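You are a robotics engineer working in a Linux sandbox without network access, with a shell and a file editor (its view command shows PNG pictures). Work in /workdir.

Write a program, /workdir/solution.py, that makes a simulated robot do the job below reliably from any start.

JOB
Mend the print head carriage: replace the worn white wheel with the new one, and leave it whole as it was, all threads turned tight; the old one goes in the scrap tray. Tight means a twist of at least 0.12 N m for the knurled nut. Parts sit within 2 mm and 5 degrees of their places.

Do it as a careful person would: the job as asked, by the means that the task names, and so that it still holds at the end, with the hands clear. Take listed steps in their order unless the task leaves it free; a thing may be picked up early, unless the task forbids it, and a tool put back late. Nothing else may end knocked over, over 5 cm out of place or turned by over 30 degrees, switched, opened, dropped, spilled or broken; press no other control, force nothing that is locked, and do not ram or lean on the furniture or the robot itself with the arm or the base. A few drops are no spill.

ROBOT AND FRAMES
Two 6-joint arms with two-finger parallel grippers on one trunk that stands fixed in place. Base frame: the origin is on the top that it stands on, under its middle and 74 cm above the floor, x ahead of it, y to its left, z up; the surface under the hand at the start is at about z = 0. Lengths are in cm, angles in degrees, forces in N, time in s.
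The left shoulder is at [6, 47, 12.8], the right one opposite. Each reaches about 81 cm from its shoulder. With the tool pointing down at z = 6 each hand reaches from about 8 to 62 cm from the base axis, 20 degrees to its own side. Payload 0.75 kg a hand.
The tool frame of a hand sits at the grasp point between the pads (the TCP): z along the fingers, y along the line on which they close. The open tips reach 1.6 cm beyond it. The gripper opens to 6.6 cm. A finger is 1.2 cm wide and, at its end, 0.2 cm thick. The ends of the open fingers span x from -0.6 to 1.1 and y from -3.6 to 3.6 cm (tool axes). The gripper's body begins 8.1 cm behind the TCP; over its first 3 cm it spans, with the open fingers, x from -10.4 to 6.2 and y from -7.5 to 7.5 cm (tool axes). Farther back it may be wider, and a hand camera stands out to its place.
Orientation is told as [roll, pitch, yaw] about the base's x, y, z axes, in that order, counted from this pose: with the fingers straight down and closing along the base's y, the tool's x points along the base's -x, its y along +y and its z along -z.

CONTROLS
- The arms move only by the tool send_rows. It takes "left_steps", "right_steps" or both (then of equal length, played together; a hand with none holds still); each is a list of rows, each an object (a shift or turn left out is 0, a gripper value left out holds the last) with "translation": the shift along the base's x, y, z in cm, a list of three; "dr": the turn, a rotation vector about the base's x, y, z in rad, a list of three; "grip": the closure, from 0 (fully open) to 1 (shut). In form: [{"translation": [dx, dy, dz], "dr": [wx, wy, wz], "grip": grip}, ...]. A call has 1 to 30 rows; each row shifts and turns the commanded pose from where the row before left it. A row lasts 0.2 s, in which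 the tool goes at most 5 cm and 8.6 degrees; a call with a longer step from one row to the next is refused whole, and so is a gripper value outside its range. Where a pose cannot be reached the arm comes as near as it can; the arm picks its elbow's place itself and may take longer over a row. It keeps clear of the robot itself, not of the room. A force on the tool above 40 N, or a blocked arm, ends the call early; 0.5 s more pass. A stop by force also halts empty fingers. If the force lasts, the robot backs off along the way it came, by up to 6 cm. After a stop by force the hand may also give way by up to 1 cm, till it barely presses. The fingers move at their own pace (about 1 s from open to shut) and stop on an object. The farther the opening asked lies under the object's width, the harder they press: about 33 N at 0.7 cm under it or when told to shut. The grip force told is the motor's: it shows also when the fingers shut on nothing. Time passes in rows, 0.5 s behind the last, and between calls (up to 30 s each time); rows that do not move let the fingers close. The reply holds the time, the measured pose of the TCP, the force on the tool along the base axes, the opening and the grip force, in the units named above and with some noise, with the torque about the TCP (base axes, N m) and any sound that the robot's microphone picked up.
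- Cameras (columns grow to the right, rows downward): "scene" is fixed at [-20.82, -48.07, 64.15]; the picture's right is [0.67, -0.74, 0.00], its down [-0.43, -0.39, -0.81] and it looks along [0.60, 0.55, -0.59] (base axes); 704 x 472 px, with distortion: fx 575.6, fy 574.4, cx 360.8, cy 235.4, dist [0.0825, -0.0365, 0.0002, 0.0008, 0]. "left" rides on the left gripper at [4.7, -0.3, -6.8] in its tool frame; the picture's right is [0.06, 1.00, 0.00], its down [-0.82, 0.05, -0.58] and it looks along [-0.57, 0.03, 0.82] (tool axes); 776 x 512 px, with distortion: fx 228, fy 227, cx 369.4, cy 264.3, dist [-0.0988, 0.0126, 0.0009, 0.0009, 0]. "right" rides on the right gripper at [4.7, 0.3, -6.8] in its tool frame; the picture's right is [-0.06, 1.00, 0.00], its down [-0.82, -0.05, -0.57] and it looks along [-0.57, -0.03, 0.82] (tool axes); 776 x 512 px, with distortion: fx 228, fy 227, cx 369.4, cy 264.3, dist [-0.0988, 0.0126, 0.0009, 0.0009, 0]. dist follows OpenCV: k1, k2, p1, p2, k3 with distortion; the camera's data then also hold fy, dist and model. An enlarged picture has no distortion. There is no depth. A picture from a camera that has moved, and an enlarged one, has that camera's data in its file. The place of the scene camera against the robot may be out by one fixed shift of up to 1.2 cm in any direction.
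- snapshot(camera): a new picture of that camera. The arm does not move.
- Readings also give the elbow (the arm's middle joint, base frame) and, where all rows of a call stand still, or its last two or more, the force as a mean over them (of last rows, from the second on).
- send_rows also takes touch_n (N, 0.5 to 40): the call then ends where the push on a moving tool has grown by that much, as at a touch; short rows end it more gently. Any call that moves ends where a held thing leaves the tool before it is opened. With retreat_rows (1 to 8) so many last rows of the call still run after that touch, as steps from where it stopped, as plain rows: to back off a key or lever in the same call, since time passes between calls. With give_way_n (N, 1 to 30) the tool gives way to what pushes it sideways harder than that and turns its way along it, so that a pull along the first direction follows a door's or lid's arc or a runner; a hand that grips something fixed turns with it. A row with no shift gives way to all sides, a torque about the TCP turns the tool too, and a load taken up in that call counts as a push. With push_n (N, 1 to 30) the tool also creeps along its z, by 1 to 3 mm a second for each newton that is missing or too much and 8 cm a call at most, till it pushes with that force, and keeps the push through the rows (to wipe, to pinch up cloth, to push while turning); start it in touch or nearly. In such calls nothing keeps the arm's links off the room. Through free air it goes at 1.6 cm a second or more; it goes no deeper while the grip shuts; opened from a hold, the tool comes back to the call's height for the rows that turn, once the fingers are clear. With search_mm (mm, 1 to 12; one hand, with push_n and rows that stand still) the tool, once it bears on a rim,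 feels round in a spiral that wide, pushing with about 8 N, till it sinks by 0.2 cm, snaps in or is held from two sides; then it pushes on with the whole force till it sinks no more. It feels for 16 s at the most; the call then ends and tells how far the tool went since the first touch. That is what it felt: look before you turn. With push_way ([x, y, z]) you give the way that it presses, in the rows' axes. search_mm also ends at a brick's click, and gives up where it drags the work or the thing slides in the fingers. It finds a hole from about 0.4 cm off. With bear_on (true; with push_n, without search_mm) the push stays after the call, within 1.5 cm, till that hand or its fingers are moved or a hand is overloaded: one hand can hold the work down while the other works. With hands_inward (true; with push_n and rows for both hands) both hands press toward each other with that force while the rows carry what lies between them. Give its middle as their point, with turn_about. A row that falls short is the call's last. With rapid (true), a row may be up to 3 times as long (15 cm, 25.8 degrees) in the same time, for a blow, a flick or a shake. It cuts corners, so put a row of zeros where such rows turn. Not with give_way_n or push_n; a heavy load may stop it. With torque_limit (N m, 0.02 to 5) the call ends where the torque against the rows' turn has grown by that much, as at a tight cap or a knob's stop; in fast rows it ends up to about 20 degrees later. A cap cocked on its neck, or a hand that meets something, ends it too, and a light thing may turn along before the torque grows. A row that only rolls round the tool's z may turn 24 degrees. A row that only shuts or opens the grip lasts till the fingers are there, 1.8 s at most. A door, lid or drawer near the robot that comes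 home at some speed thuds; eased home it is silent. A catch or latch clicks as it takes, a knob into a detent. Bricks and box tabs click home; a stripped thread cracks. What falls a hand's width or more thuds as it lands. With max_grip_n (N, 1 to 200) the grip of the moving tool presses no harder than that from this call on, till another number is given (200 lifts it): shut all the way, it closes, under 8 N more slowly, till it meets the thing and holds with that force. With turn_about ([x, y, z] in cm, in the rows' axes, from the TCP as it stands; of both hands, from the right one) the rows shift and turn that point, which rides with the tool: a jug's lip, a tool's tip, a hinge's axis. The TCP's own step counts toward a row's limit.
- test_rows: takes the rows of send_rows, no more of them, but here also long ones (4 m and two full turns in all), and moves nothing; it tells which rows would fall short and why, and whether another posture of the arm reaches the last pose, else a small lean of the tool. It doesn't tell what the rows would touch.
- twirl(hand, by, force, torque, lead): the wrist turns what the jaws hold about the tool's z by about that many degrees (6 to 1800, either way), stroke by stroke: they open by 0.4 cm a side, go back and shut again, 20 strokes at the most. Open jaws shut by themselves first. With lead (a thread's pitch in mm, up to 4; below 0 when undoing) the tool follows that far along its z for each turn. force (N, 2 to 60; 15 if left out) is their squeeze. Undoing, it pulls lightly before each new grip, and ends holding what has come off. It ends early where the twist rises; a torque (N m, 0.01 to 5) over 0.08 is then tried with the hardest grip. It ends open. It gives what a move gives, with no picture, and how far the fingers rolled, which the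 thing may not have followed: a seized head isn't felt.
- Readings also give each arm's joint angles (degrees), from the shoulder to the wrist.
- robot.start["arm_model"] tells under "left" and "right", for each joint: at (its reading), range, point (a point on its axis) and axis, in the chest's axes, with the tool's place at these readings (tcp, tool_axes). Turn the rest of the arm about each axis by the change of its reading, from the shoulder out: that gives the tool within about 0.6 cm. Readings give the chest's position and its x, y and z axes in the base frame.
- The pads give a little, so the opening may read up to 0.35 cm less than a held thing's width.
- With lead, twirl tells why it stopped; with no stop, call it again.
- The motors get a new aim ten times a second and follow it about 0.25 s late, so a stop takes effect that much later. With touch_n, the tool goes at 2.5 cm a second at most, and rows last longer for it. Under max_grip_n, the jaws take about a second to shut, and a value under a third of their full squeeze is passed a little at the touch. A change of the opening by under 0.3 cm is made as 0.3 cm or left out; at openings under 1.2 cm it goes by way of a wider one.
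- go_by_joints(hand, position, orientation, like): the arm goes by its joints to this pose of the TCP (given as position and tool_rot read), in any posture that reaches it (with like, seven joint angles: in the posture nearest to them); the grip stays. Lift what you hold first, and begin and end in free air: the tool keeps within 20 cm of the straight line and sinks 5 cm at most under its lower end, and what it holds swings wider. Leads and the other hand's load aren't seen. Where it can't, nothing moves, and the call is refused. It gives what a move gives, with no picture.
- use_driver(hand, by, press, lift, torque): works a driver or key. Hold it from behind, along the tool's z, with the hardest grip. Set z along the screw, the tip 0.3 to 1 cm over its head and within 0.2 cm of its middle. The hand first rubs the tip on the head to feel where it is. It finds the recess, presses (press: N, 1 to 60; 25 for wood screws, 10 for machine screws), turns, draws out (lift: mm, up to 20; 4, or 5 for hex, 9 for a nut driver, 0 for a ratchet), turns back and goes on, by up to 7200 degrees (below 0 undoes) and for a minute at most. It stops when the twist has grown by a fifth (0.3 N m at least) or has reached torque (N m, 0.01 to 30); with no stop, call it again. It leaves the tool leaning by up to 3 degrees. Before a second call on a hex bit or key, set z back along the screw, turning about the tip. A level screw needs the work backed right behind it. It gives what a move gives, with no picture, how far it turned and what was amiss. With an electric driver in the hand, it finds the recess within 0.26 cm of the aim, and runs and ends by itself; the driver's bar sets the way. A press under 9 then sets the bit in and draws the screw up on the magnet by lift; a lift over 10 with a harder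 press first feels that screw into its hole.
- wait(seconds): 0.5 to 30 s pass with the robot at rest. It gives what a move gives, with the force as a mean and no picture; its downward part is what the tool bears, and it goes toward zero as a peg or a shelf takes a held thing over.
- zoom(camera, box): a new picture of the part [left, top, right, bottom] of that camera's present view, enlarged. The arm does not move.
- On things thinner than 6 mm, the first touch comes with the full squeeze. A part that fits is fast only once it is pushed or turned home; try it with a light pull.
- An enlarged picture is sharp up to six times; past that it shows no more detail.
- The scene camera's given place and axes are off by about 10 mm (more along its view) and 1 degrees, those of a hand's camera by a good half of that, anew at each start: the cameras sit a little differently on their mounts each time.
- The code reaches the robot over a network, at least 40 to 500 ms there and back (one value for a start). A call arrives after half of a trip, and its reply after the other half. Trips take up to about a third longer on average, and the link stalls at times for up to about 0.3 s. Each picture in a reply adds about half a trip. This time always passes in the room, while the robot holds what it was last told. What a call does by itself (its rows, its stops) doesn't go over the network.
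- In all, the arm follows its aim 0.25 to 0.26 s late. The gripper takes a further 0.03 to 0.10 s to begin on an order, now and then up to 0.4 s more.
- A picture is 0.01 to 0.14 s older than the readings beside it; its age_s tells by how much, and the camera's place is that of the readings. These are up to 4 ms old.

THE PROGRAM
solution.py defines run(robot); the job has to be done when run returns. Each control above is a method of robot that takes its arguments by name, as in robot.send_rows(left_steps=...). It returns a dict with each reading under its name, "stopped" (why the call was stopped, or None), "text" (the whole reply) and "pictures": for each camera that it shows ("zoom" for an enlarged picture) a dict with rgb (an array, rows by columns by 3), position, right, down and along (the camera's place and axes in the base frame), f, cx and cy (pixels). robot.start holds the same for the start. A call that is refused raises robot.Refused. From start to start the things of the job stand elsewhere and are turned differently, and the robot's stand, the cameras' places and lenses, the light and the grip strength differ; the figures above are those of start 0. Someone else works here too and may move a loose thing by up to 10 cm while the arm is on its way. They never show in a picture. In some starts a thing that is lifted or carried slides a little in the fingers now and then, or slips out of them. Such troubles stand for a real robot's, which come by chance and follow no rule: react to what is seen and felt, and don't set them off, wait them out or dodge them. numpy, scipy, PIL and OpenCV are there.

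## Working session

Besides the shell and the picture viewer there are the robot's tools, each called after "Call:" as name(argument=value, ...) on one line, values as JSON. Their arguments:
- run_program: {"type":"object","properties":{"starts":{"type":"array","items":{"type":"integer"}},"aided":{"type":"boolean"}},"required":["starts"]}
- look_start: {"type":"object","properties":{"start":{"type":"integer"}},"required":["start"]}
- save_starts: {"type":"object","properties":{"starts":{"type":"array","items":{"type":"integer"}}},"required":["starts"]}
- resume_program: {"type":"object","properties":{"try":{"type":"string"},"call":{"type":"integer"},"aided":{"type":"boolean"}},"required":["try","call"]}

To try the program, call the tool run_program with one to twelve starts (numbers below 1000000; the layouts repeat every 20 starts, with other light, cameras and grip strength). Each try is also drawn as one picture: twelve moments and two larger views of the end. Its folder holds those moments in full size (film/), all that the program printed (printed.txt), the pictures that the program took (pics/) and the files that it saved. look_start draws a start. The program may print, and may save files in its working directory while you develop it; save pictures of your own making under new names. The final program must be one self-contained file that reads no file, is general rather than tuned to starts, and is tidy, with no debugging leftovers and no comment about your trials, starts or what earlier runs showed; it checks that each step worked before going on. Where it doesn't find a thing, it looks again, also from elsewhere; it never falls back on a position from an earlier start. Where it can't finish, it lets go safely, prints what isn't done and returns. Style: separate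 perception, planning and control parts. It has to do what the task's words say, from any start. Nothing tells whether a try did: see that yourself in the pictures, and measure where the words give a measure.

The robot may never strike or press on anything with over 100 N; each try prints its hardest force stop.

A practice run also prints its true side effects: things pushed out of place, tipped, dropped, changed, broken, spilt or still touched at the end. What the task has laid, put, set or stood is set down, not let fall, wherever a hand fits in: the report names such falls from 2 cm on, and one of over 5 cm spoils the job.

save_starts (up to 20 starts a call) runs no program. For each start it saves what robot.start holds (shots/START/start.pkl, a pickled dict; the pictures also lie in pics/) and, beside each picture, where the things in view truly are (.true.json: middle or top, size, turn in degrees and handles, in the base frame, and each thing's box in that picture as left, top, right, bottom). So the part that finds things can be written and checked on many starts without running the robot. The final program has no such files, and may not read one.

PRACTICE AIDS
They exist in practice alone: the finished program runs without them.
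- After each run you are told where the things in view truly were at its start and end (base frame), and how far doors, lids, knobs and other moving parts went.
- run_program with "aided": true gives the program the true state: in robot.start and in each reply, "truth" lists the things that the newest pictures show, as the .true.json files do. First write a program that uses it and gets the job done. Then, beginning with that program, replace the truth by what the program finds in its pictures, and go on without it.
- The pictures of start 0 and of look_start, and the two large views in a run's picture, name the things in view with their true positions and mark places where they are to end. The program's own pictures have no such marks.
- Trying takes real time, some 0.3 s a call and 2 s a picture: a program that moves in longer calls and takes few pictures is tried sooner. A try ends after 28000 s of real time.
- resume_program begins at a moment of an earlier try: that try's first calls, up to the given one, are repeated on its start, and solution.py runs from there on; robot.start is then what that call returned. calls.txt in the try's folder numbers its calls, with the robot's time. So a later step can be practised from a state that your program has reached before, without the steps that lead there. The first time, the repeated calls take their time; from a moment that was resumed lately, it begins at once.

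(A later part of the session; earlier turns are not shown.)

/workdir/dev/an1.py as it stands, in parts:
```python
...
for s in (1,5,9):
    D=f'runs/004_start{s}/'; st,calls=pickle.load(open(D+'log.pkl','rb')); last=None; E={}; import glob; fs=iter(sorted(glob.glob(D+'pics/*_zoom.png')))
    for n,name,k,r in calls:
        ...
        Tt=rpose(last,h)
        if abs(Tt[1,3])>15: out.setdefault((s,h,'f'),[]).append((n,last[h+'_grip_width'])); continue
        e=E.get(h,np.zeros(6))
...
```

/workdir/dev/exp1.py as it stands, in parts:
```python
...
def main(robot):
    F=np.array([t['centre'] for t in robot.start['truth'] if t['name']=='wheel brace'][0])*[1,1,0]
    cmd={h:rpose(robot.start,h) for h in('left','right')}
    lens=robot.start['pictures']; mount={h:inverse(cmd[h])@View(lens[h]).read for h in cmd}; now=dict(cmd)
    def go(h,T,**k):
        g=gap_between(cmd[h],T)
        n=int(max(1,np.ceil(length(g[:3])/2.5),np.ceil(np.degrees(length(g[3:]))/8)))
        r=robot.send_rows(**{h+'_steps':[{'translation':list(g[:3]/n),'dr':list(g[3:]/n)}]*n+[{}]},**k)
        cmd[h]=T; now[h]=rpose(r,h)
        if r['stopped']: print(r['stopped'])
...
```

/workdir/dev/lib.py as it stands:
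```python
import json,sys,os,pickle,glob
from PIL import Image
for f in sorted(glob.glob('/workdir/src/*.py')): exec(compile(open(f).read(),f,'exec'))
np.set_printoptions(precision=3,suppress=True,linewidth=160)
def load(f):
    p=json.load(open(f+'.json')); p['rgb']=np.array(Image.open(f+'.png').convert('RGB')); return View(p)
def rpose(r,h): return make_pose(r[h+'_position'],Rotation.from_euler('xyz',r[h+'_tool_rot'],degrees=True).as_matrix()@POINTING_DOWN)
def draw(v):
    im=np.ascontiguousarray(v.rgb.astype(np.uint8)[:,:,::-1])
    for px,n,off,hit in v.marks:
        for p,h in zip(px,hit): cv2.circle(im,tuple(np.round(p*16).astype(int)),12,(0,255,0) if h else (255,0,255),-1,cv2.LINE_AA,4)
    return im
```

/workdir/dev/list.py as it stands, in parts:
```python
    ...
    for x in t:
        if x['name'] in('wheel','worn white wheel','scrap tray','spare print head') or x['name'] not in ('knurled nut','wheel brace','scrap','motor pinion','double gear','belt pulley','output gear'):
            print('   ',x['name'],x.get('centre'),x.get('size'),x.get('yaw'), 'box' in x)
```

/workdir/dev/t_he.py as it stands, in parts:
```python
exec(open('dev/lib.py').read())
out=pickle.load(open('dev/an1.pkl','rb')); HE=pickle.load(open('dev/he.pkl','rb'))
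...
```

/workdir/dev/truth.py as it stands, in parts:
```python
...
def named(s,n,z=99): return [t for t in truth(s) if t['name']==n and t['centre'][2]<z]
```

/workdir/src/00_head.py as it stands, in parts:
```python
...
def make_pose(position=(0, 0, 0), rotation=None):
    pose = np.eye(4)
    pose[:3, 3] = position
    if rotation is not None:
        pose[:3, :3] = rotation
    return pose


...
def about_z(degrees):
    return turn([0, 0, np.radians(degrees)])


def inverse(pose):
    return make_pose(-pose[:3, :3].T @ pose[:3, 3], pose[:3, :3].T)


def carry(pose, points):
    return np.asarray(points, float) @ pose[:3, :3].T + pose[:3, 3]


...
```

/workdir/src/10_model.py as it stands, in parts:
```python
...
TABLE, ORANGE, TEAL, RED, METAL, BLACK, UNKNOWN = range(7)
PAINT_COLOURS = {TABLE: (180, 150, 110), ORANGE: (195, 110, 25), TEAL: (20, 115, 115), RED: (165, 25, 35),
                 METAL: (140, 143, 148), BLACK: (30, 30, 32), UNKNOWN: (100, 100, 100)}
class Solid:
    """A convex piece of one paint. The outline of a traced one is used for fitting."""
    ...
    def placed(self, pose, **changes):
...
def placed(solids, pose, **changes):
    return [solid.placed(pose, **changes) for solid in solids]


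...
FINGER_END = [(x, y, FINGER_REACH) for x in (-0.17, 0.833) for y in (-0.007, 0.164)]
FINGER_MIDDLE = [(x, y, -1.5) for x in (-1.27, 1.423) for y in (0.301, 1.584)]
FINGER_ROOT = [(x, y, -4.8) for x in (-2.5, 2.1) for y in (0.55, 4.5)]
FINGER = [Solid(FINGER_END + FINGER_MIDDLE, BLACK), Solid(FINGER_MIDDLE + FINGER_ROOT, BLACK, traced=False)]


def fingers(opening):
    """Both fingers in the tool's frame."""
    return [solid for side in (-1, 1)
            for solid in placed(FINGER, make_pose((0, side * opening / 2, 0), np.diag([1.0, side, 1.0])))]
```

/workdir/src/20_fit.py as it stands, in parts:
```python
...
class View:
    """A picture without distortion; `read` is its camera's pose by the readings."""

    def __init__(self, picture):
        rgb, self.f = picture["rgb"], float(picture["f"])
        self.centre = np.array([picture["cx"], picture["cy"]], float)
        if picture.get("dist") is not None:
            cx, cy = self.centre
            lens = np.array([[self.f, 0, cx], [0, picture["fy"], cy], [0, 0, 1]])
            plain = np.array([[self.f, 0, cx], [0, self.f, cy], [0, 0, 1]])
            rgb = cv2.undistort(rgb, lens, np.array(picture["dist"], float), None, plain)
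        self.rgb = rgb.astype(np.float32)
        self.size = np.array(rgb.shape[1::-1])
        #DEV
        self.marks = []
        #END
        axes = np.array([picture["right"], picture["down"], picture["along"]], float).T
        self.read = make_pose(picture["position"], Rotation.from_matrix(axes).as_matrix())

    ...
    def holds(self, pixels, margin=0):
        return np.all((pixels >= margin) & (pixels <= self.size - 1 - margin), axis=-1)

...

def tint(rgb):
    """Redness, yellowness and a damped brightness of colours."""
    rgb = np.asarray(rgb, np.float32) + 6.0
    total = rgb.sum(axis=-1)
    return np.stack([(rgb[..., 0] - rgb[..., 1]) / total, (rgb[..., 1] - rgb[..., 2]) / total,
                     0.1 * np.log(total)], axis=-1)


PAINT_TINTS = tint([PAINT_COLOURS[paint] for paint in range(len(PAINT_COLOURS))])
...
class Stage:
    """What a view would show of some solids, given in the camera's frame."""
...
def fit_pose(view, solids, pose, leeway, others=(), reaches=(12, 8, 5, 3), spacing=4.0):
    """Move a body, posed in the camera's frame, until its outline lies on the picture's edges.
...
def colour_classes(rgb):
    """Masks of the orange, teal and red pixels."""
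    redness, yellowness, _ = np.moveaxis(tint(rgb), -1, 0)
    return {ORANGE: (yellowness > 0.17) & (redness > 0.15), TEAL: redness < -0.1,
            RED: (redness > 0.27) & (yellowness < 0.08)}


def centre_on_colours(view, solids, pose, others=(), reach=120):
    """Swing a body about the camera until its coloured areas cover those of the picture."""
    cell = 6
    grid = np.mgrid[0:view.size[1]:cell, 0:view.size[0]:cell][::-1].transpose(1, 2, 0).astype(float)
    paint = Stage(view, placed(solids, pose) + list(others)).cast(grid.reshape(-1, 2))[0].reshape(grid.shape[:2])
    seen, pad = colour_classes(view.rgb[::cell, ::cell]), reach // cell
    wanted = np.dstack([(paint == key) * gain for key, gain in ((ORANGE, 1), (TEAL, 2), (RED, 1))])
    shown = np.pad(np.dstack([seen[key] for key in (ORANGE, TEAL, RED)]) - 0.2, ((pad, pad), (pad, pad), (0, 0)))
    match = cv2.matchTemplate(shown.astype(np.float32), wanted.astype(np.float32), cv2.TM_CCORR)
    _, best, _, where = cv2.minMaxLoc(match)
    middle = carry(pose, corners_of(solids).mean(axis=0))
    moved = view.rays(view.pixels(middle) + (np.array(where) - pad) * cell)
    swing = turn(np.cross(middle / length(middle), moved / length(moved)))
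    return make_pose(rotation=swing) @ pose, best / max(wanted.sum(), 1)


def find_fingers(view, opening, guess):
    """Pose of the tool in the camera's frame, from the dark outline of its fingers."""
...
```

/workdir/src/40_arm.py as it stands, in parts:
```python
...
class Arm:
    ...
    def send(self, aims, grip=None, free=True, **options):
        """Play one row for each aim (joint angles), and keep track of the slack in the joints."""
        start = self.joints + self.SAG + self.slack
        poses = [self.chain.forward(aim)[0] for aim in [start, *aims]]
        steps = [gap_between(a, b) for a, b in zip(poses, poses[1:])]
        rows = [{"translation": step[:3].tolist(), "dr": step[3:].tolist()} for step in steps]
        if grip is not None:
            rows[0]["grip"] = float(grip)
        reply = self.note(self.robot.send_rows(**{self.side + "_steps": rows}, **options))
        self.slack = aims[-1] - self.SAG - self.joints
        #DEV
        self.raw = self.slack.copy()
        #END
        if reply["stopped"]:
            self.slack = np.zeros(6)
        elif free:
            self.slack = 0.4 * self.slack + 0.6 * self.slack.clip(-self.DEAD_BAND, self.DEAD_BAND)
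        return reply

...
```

View /workdir/view/m.png

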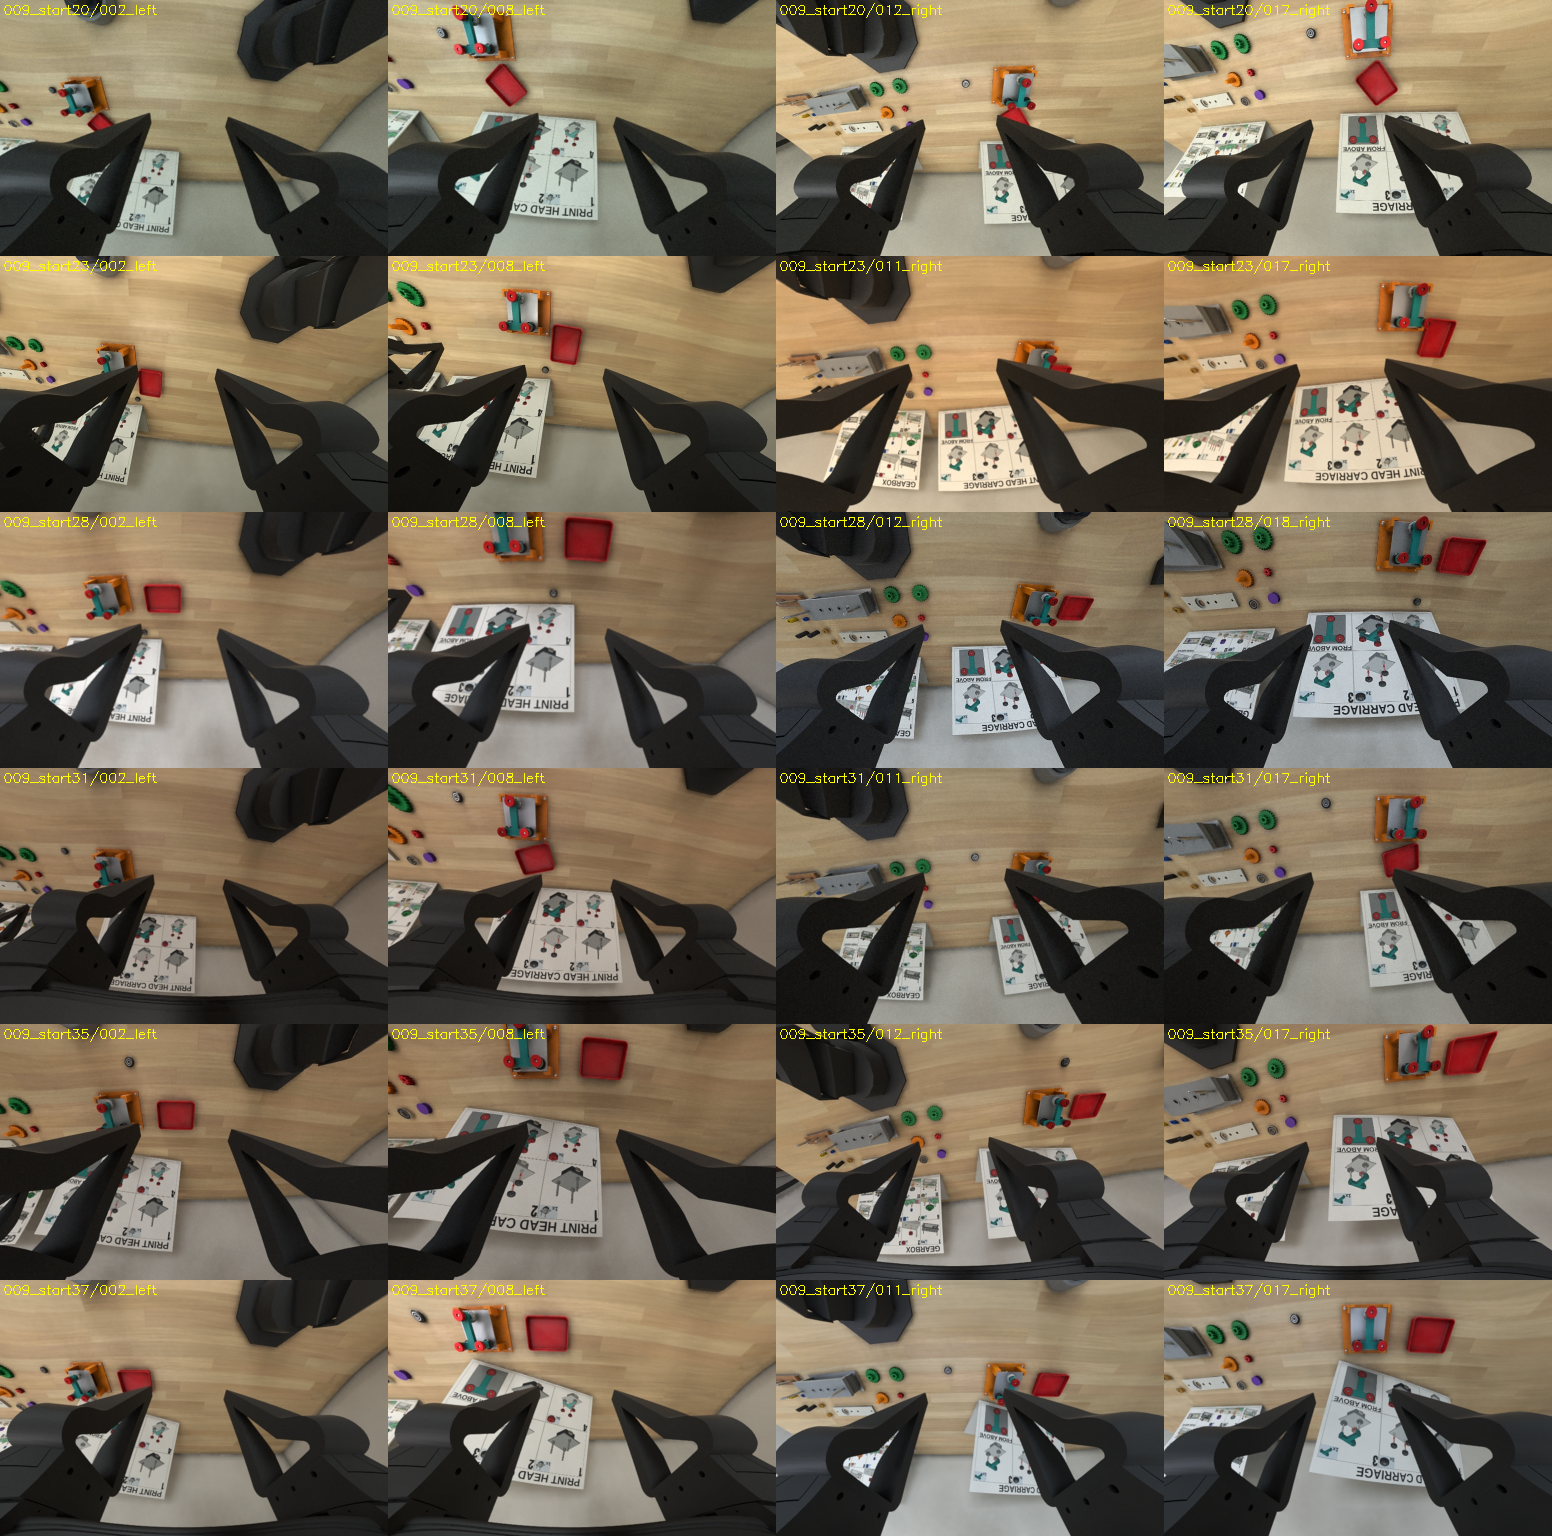

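```bash
cd /workdir && python3 - <<'E'
s=open('src/20_fit.py').read()
s=s.replace('''    def __init__(self, picture):
        rgb, self.f''','''    def __init__(self, picture, gains=(1, 1, 1)):
        rgb, self.f''').replace("self.rgb = rgb.astype(np.float32)","self.rgb = rgb * np.array(gains, np.float32)")
s=s.replace('''def tint(rgb):''','''def white_balance(view):
    """Gains that give the table, which fills the top of this view, its usual colour."""
    width, height = view.size
    table = np.median(view.rgb[:height // 3, width // 5:-width // 5].reshape(-1, 3), axis=0)
    gains = np.array(PAINT_COLOURS[TABLE]) / np.maximum(table, 1)
    return gains / gains.mean()


def tint(rgb):''')
open('src/20_fit.py','w').write(s)
E
cat > src/25_find.py <<'E'


# ----------------------------------------------------------------------------
# Perception: finding things on the table
# ----------------------------------------------------------------------------

CELL = 0.2
GRID = np.mgrid[0:66:CELL, -50:50:CELL].transpose(1, 2, 0)
Patch = collections.namedtuple("Patch", "cells middle area shares whole")


def disc(radius):
    size = 2 * int(round(radius / CELL)) + 1
    return cv2.getStructuringElement(cv2.MORPH_ELLIPSE, (size, size))


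def grow(mask, radius):
    return cv2.dilate(mask.astype(np.uint8), disc(radius)) > 0


def shrink(mask, radius):
    return cv2.erode(mask.astype(np.uint8), disc(radius)) > 0


class TopView:
    """A view laid out on a level plane, cell by cell of GRID; `hiding` are solids in the camera's frame."""

    def __init__(self, view, camera, height=0.0, hiding=()):
        local = carry(inverse(camera), np.dstack([GRID, np.full(GRID.shape[:2], height)]))
        pixels = view.pixels(local)
        self.seen = view.holds(pixels, 1) & (local[..., 2] > 1) & (np.linalg.norm(local, axis=-1) < 65)
        cover = np.zeros(view.rgb.shape[:2], np.uint8)
        for _, flat in Stage(view, hiding).items:
            cv2.fillConvexPoly(cover, cv2.convexHull(flat.clip(-2e4, 2e4).astype(np.int32)), 1)
        grid = pixels.clip(-9, 9999).astype(np.float32)
        self.seen &= cv2.remap(cv2.dilate(cover, np.ones((5, 5))), grid, None, cv2.INTER_NEAREST) == 0
        rgb = cv2.remap(cv2.GaussianBlur(view.rgb, (0, 0), max(0.6, view.f / 700)), grid, None, cv2.INTER_LINEAR)
        tints, usual = tint(rgb), PAINT_TINTS[TABLE]
        woody = self.seen & (np.abs(tints[..., :2] - usual[:2]).max(axis=-1) < 0.04)
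        if woody.sum() > 50:
            usual = np.median(tints[woody], axis=0)
        strength = (tints[..., :2] @ usual[:2]) / (usual[:2] @ usual[:2])
        aside = np.linalg.norm(tints[..., :2] - strength[..., None] * usual[:2], axis=-1)
        light = np.exp(10 * (tints[..., 2] - usual[2]))
        self.table = self.seen & (strength > 0.5) & (strength < 1.7) & (aside < 0.035) & (light > 0.42)
        self.paints = colour_classes(rgb)
        grey = np.linalg.norm(tints[..., :2], axis=-1) < 0.09
        self.paints[BLACK] = grey & (light < 0.6)
        self.paints[METAL] = grey & (light >= 0.6) & ~self.table

    def patches(self, paint=None, gap=0.0):
        """Connected areas of one paint, or of anything that is not table."""
        mask = self.seen & (~self.table if paint is None else self.paints[paint])
        mask = shrink(grow(mask, gap), gap) if gap else grow(shrink(mask, CELL), CELL)
        count, labels, stats, _ = cv2.connectedComponentsWithStats(mask.astype(np.uint8))
        rim = grow(~self.seen, CELL)
        found = []
        for label in np.flatnonzero(stats[1:, cv2.CC_STAT_AREA] * CELL ** 2 > 1.2) + 1:
            cells = labels == label
            shares = {key: float(area[cells].mean()) for key, area in self.paints.items()}
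            found.append(Patch(GRID[cells], GRID[cells].mean(axis=0), cells.sum() * CELL ** 2, shares,
                               not rim[cells].any()))
        return found


def rectangle_round(points):
    """Level pose of the smallest rectangle round points, with x along its long side, and its sides."""
    middle, sides, angle = cv2.minAreaRect(np.asarray(points, np.float32))
    return make_pose((*middle, 0), about_z(angle + 90 * (sides[1] > sides[0]))), sorted(sides, reverse=True)


def spot_cradle(top):
    """Places that show the cradle's orange next to the brace's teal, the best first."""
    teal = GRID[top.paints[TEAL] & top.seen]
    found = []
    for patch in top.patches(ORANGE, gap=2.0):
        near = np.linalg.norm(teal - patch.middle, axis=1) < 13
        if patch.area > 25 and near.sum() * CELL ** 2 > 4:
            found.append((patch.area, tuple(rectangle_round(patch.cells)[0][:2, 3])))
    return [np.array(place) for _, place in sorted(found, reverse=True)]


def find_assembly(view, camera, solids, place, others):
    """Fit the whole assembly, whichever way it is turned, near a place on the table."""
    trials = [centre_on_colours(view, solids, inverse(camera) @ make_pose((*place, 0), about_z(yaw)), others, 180, 10)
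              for yaw in range(0, 360, 15)]
    trials.sort(key=lambda trial: -trial[1])
    fits = [fit_pose(view, solids, pose, (3, 3, 3, 5, 5, 10), others, (25, 20, 16, 12, 8, 5, 3))
            for pose, _ in trials[:3]]
    return max(fits, key=lambda fit: fit.share)


def spot_tray(top):
    """Pose of the red tray, if all of it is in view."""
    for patch in top.patches(RED, gap=0.4):
        pose, (long, short) = rectangle_round(patch.cells)
        if patch.whole and 9.5 < long < 14 and 7 < short < 11.5 and patch.area > 0.65 * long * short:
            return pose
    return None
E
python3 - <<'E'
s=open('/workdir/src/20_fit.py').read()
s=s.replace('''others=(), reach=120):''','others=(), reach=120, cell=6):').replace("    cell = 6\n","")
open('/workdir/src/20_fit.py','w').write(s)
s=open('/workdir/src/10_model.py').read()
s=s.replace('''FINGER = [Solid(FINGER_END + FINGER_MIDDLE, BLACK), Solid(FINGER_MIDDLE + FINGER_ROOT, BLACK, traced=False)]
''','''FINGER_SLIDE = [(x, y, z) for x, z in ((-3.5, -4.4), (2.1, -4.4), (-3.5, -7.5), (2.1, -6.0)) for y in (1.5, 7.0)]
FINGER = [Solid(FINGER_END + FINGER_MIDDLE, BLACK), Solid(FINGER_MIDDLE + FINGER_ROOT, BLACK, traced=False)]
''').replace('''FINGER_SLIDE = [(x, y, z) for x, z in ((-3.5, -4.4), (2.1, -4.4), (-3.5, -7.5), (2.1, -6.0)) for y in (1.5, 7.0)]
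''','')
open('/workdir/src/10_model.py','w').write(s)
s=open('/workdir/dev/lib.py').read()
s=s.replace("def load(f):","def load(f,g=(1,1,1)):").replace("return View(p)","return View(p,g)")
open('/workdir/dev/lib.py','w').write(s)
E
cat > dev/t_top.py <<'E'
exec(open('dev/lib.py').read()); sys.path.insert(0,'dev'); from truth import *; import time
rows=[]
for s in map(int,sys.argv[1:]):
    D=f'runs/009_start{s}/'; st,calls=pickle.load(open(D+'log.pkl','rb')); row=[]
    print(s,'true',named(s,'wheel brace')[0]['centre'][:2],[t['centre'][:2] for t in named(s,'wheel',2)+named(s,'scrap tray')])
    for h in('left','right'):
        fs=sorted(glob.glob(D+f'pics/*_{h}.png'))[1:]; g=white_balance(load(fs[0][:-4]))
        z=[f for f in sorted(glob.glob(D+'pics/*_zoom.png'))][h=='right']
        r=[c[3] for c in calls if c[1]=='send_rows' and h+'_steps' in c[2]][1]; vz=load(z[:-4],g); M=inverse(rpose(r,h))@vz.read
        f=find_fingers(vz,r[h+'_grip_width'],inverse(M)); 
        if f.share<.8: cv2.imwrite('view/bad.png',draw(vz))
        for fn in fs:
            v=load(fn[:-4],g); t0=time.time(); top=TopView(v,v.read,0.5,placed(fingers(6.6),f.pose))
            P=top.patches(); tr=spot_tray(top)
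            print('  ',h[0],[c.round(1) for c in spot_cradle(top)],tr is not None and tr[:2,3].round(1),[(p.middle.round(0).tolist(),round(p.area,1),round(p.shares[BLACK],2),round(p.shares[METAL],2)) for p in P if p.area<12 and p.whole and p.shares[BLACK]>.15 and p.middle[1]>-32],round(time.time()-t0,2))
            im=np.zeros(GRID.shape[:2]+(3,),np.uint8); im[top.seen]=(255,0,255); im[top.table]=(110,150,180)
            for k in top.paints: im[top.paints[k]&top.seen&~top.table]=PAINT_COLOURS[k][::-1]
            row.append(cv2.resize(im[::-1,::-1],None,fx=.8,fy=.8))
    rows.append(np.hstack(row))
cv2.imwrite('view/m.png',np.vstack(rows))
E
python3 dev/t_top.py 20 23 28 31 35 37 2>&1 | sed 's/array//g;s/np.float64//g'
```

```text
20 true [24.0, -10.0] [[22.4, -24.5], [37.1, -7.6]]
   l [([26.1, -8.1])] False [([24.0, -21.0], (4.0), 0.5, 0.31)] 0.06
   l [([26. , -7.1])] [38.3 -6.1] [] 0.06
   r [([23.5, -7.7])] False [] 0.07
   r [] [37.1 -5.7] [([23.0, -23.0], (3.7), 0.27, 0.66)] 0.1
23 true [29.0, 0.0] [[45.9, 5.0], [36.7, 11.3]]
   l [([27.5,  0.4])] False [([47.0, 5.0], (3.8), 0.7, 0.0)] 0.06
   l [([29.8,  2.7])] [38.3 12.1] [([47.0, 6.0], (3.6), 0.66, 0.15)] 0.06
   r [([27. ,  2.1])] False [] 0.06
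   r [([28.9,  1.4])] [37.4 12.7] [] 0.07
28 true [24.0, 0.0] [[38.2, 8.5], [25.0, 17.0]]
   l [([22.6, -0.6])] [23.  17.2] [] 0.06
   l [([24.5, -0.9])] False [([36.0, 8.0], (3.1), 0.22, 0.78)] 0.06
   r [([25.9, -0.4])] [27.5 15.8] [] 0.08
   r [([25.7,  0.1])] False [([39.0, 7.0], (4.2), 0.87, 0.07)] 0.07
31 true [29.0, 0.0] [[24.2, -19.0], [40.4, 2.4]]
   l [([27.2,  0. ])] False [([22.0, -17.0], (4.2), 0.44, 0.37)] 0.05
   l [([28.4,  4.9])] False [] 0.06
   r [([25.9, -0.1])] False [] 0.06
   r [([28.7, -4.1])] False [([24.0, -19.0], (3.9), 0.47, 0.52)] 0.07
35 true [24.0, 5.0] [[11.2, 10.0]]
   l [([23.1,  3.3])] [24.6 21.6] [([10.0, 9.0], (4.2), 0.3, 0.62)] 0.06
   l [([24.6,  4. ])] False [] 0.06
   r [([23.3,  3.1])] [22.4 18.3] [([11.0, 5.0], (3.8), 0.84, 0.01)] 0.07
   r [([25. ,  2.1])] False [] 0.08
37 true [29.0, -10.0] [[25.4, -28.5]]
   l [([ 28.3, -10.4])] False [] 0.06
   l [([27.7, -6.1])] [28.9  6.8] [] 0.06
   r [([ 26.4, -11.7])] False [([24.0, -28.0], (3.6), 0.16, 0.84)] 0.07
   r [] [29.7  8.4] [([24.0, -28.0], (4.3), 0.26, 0.73)] 0.09
```

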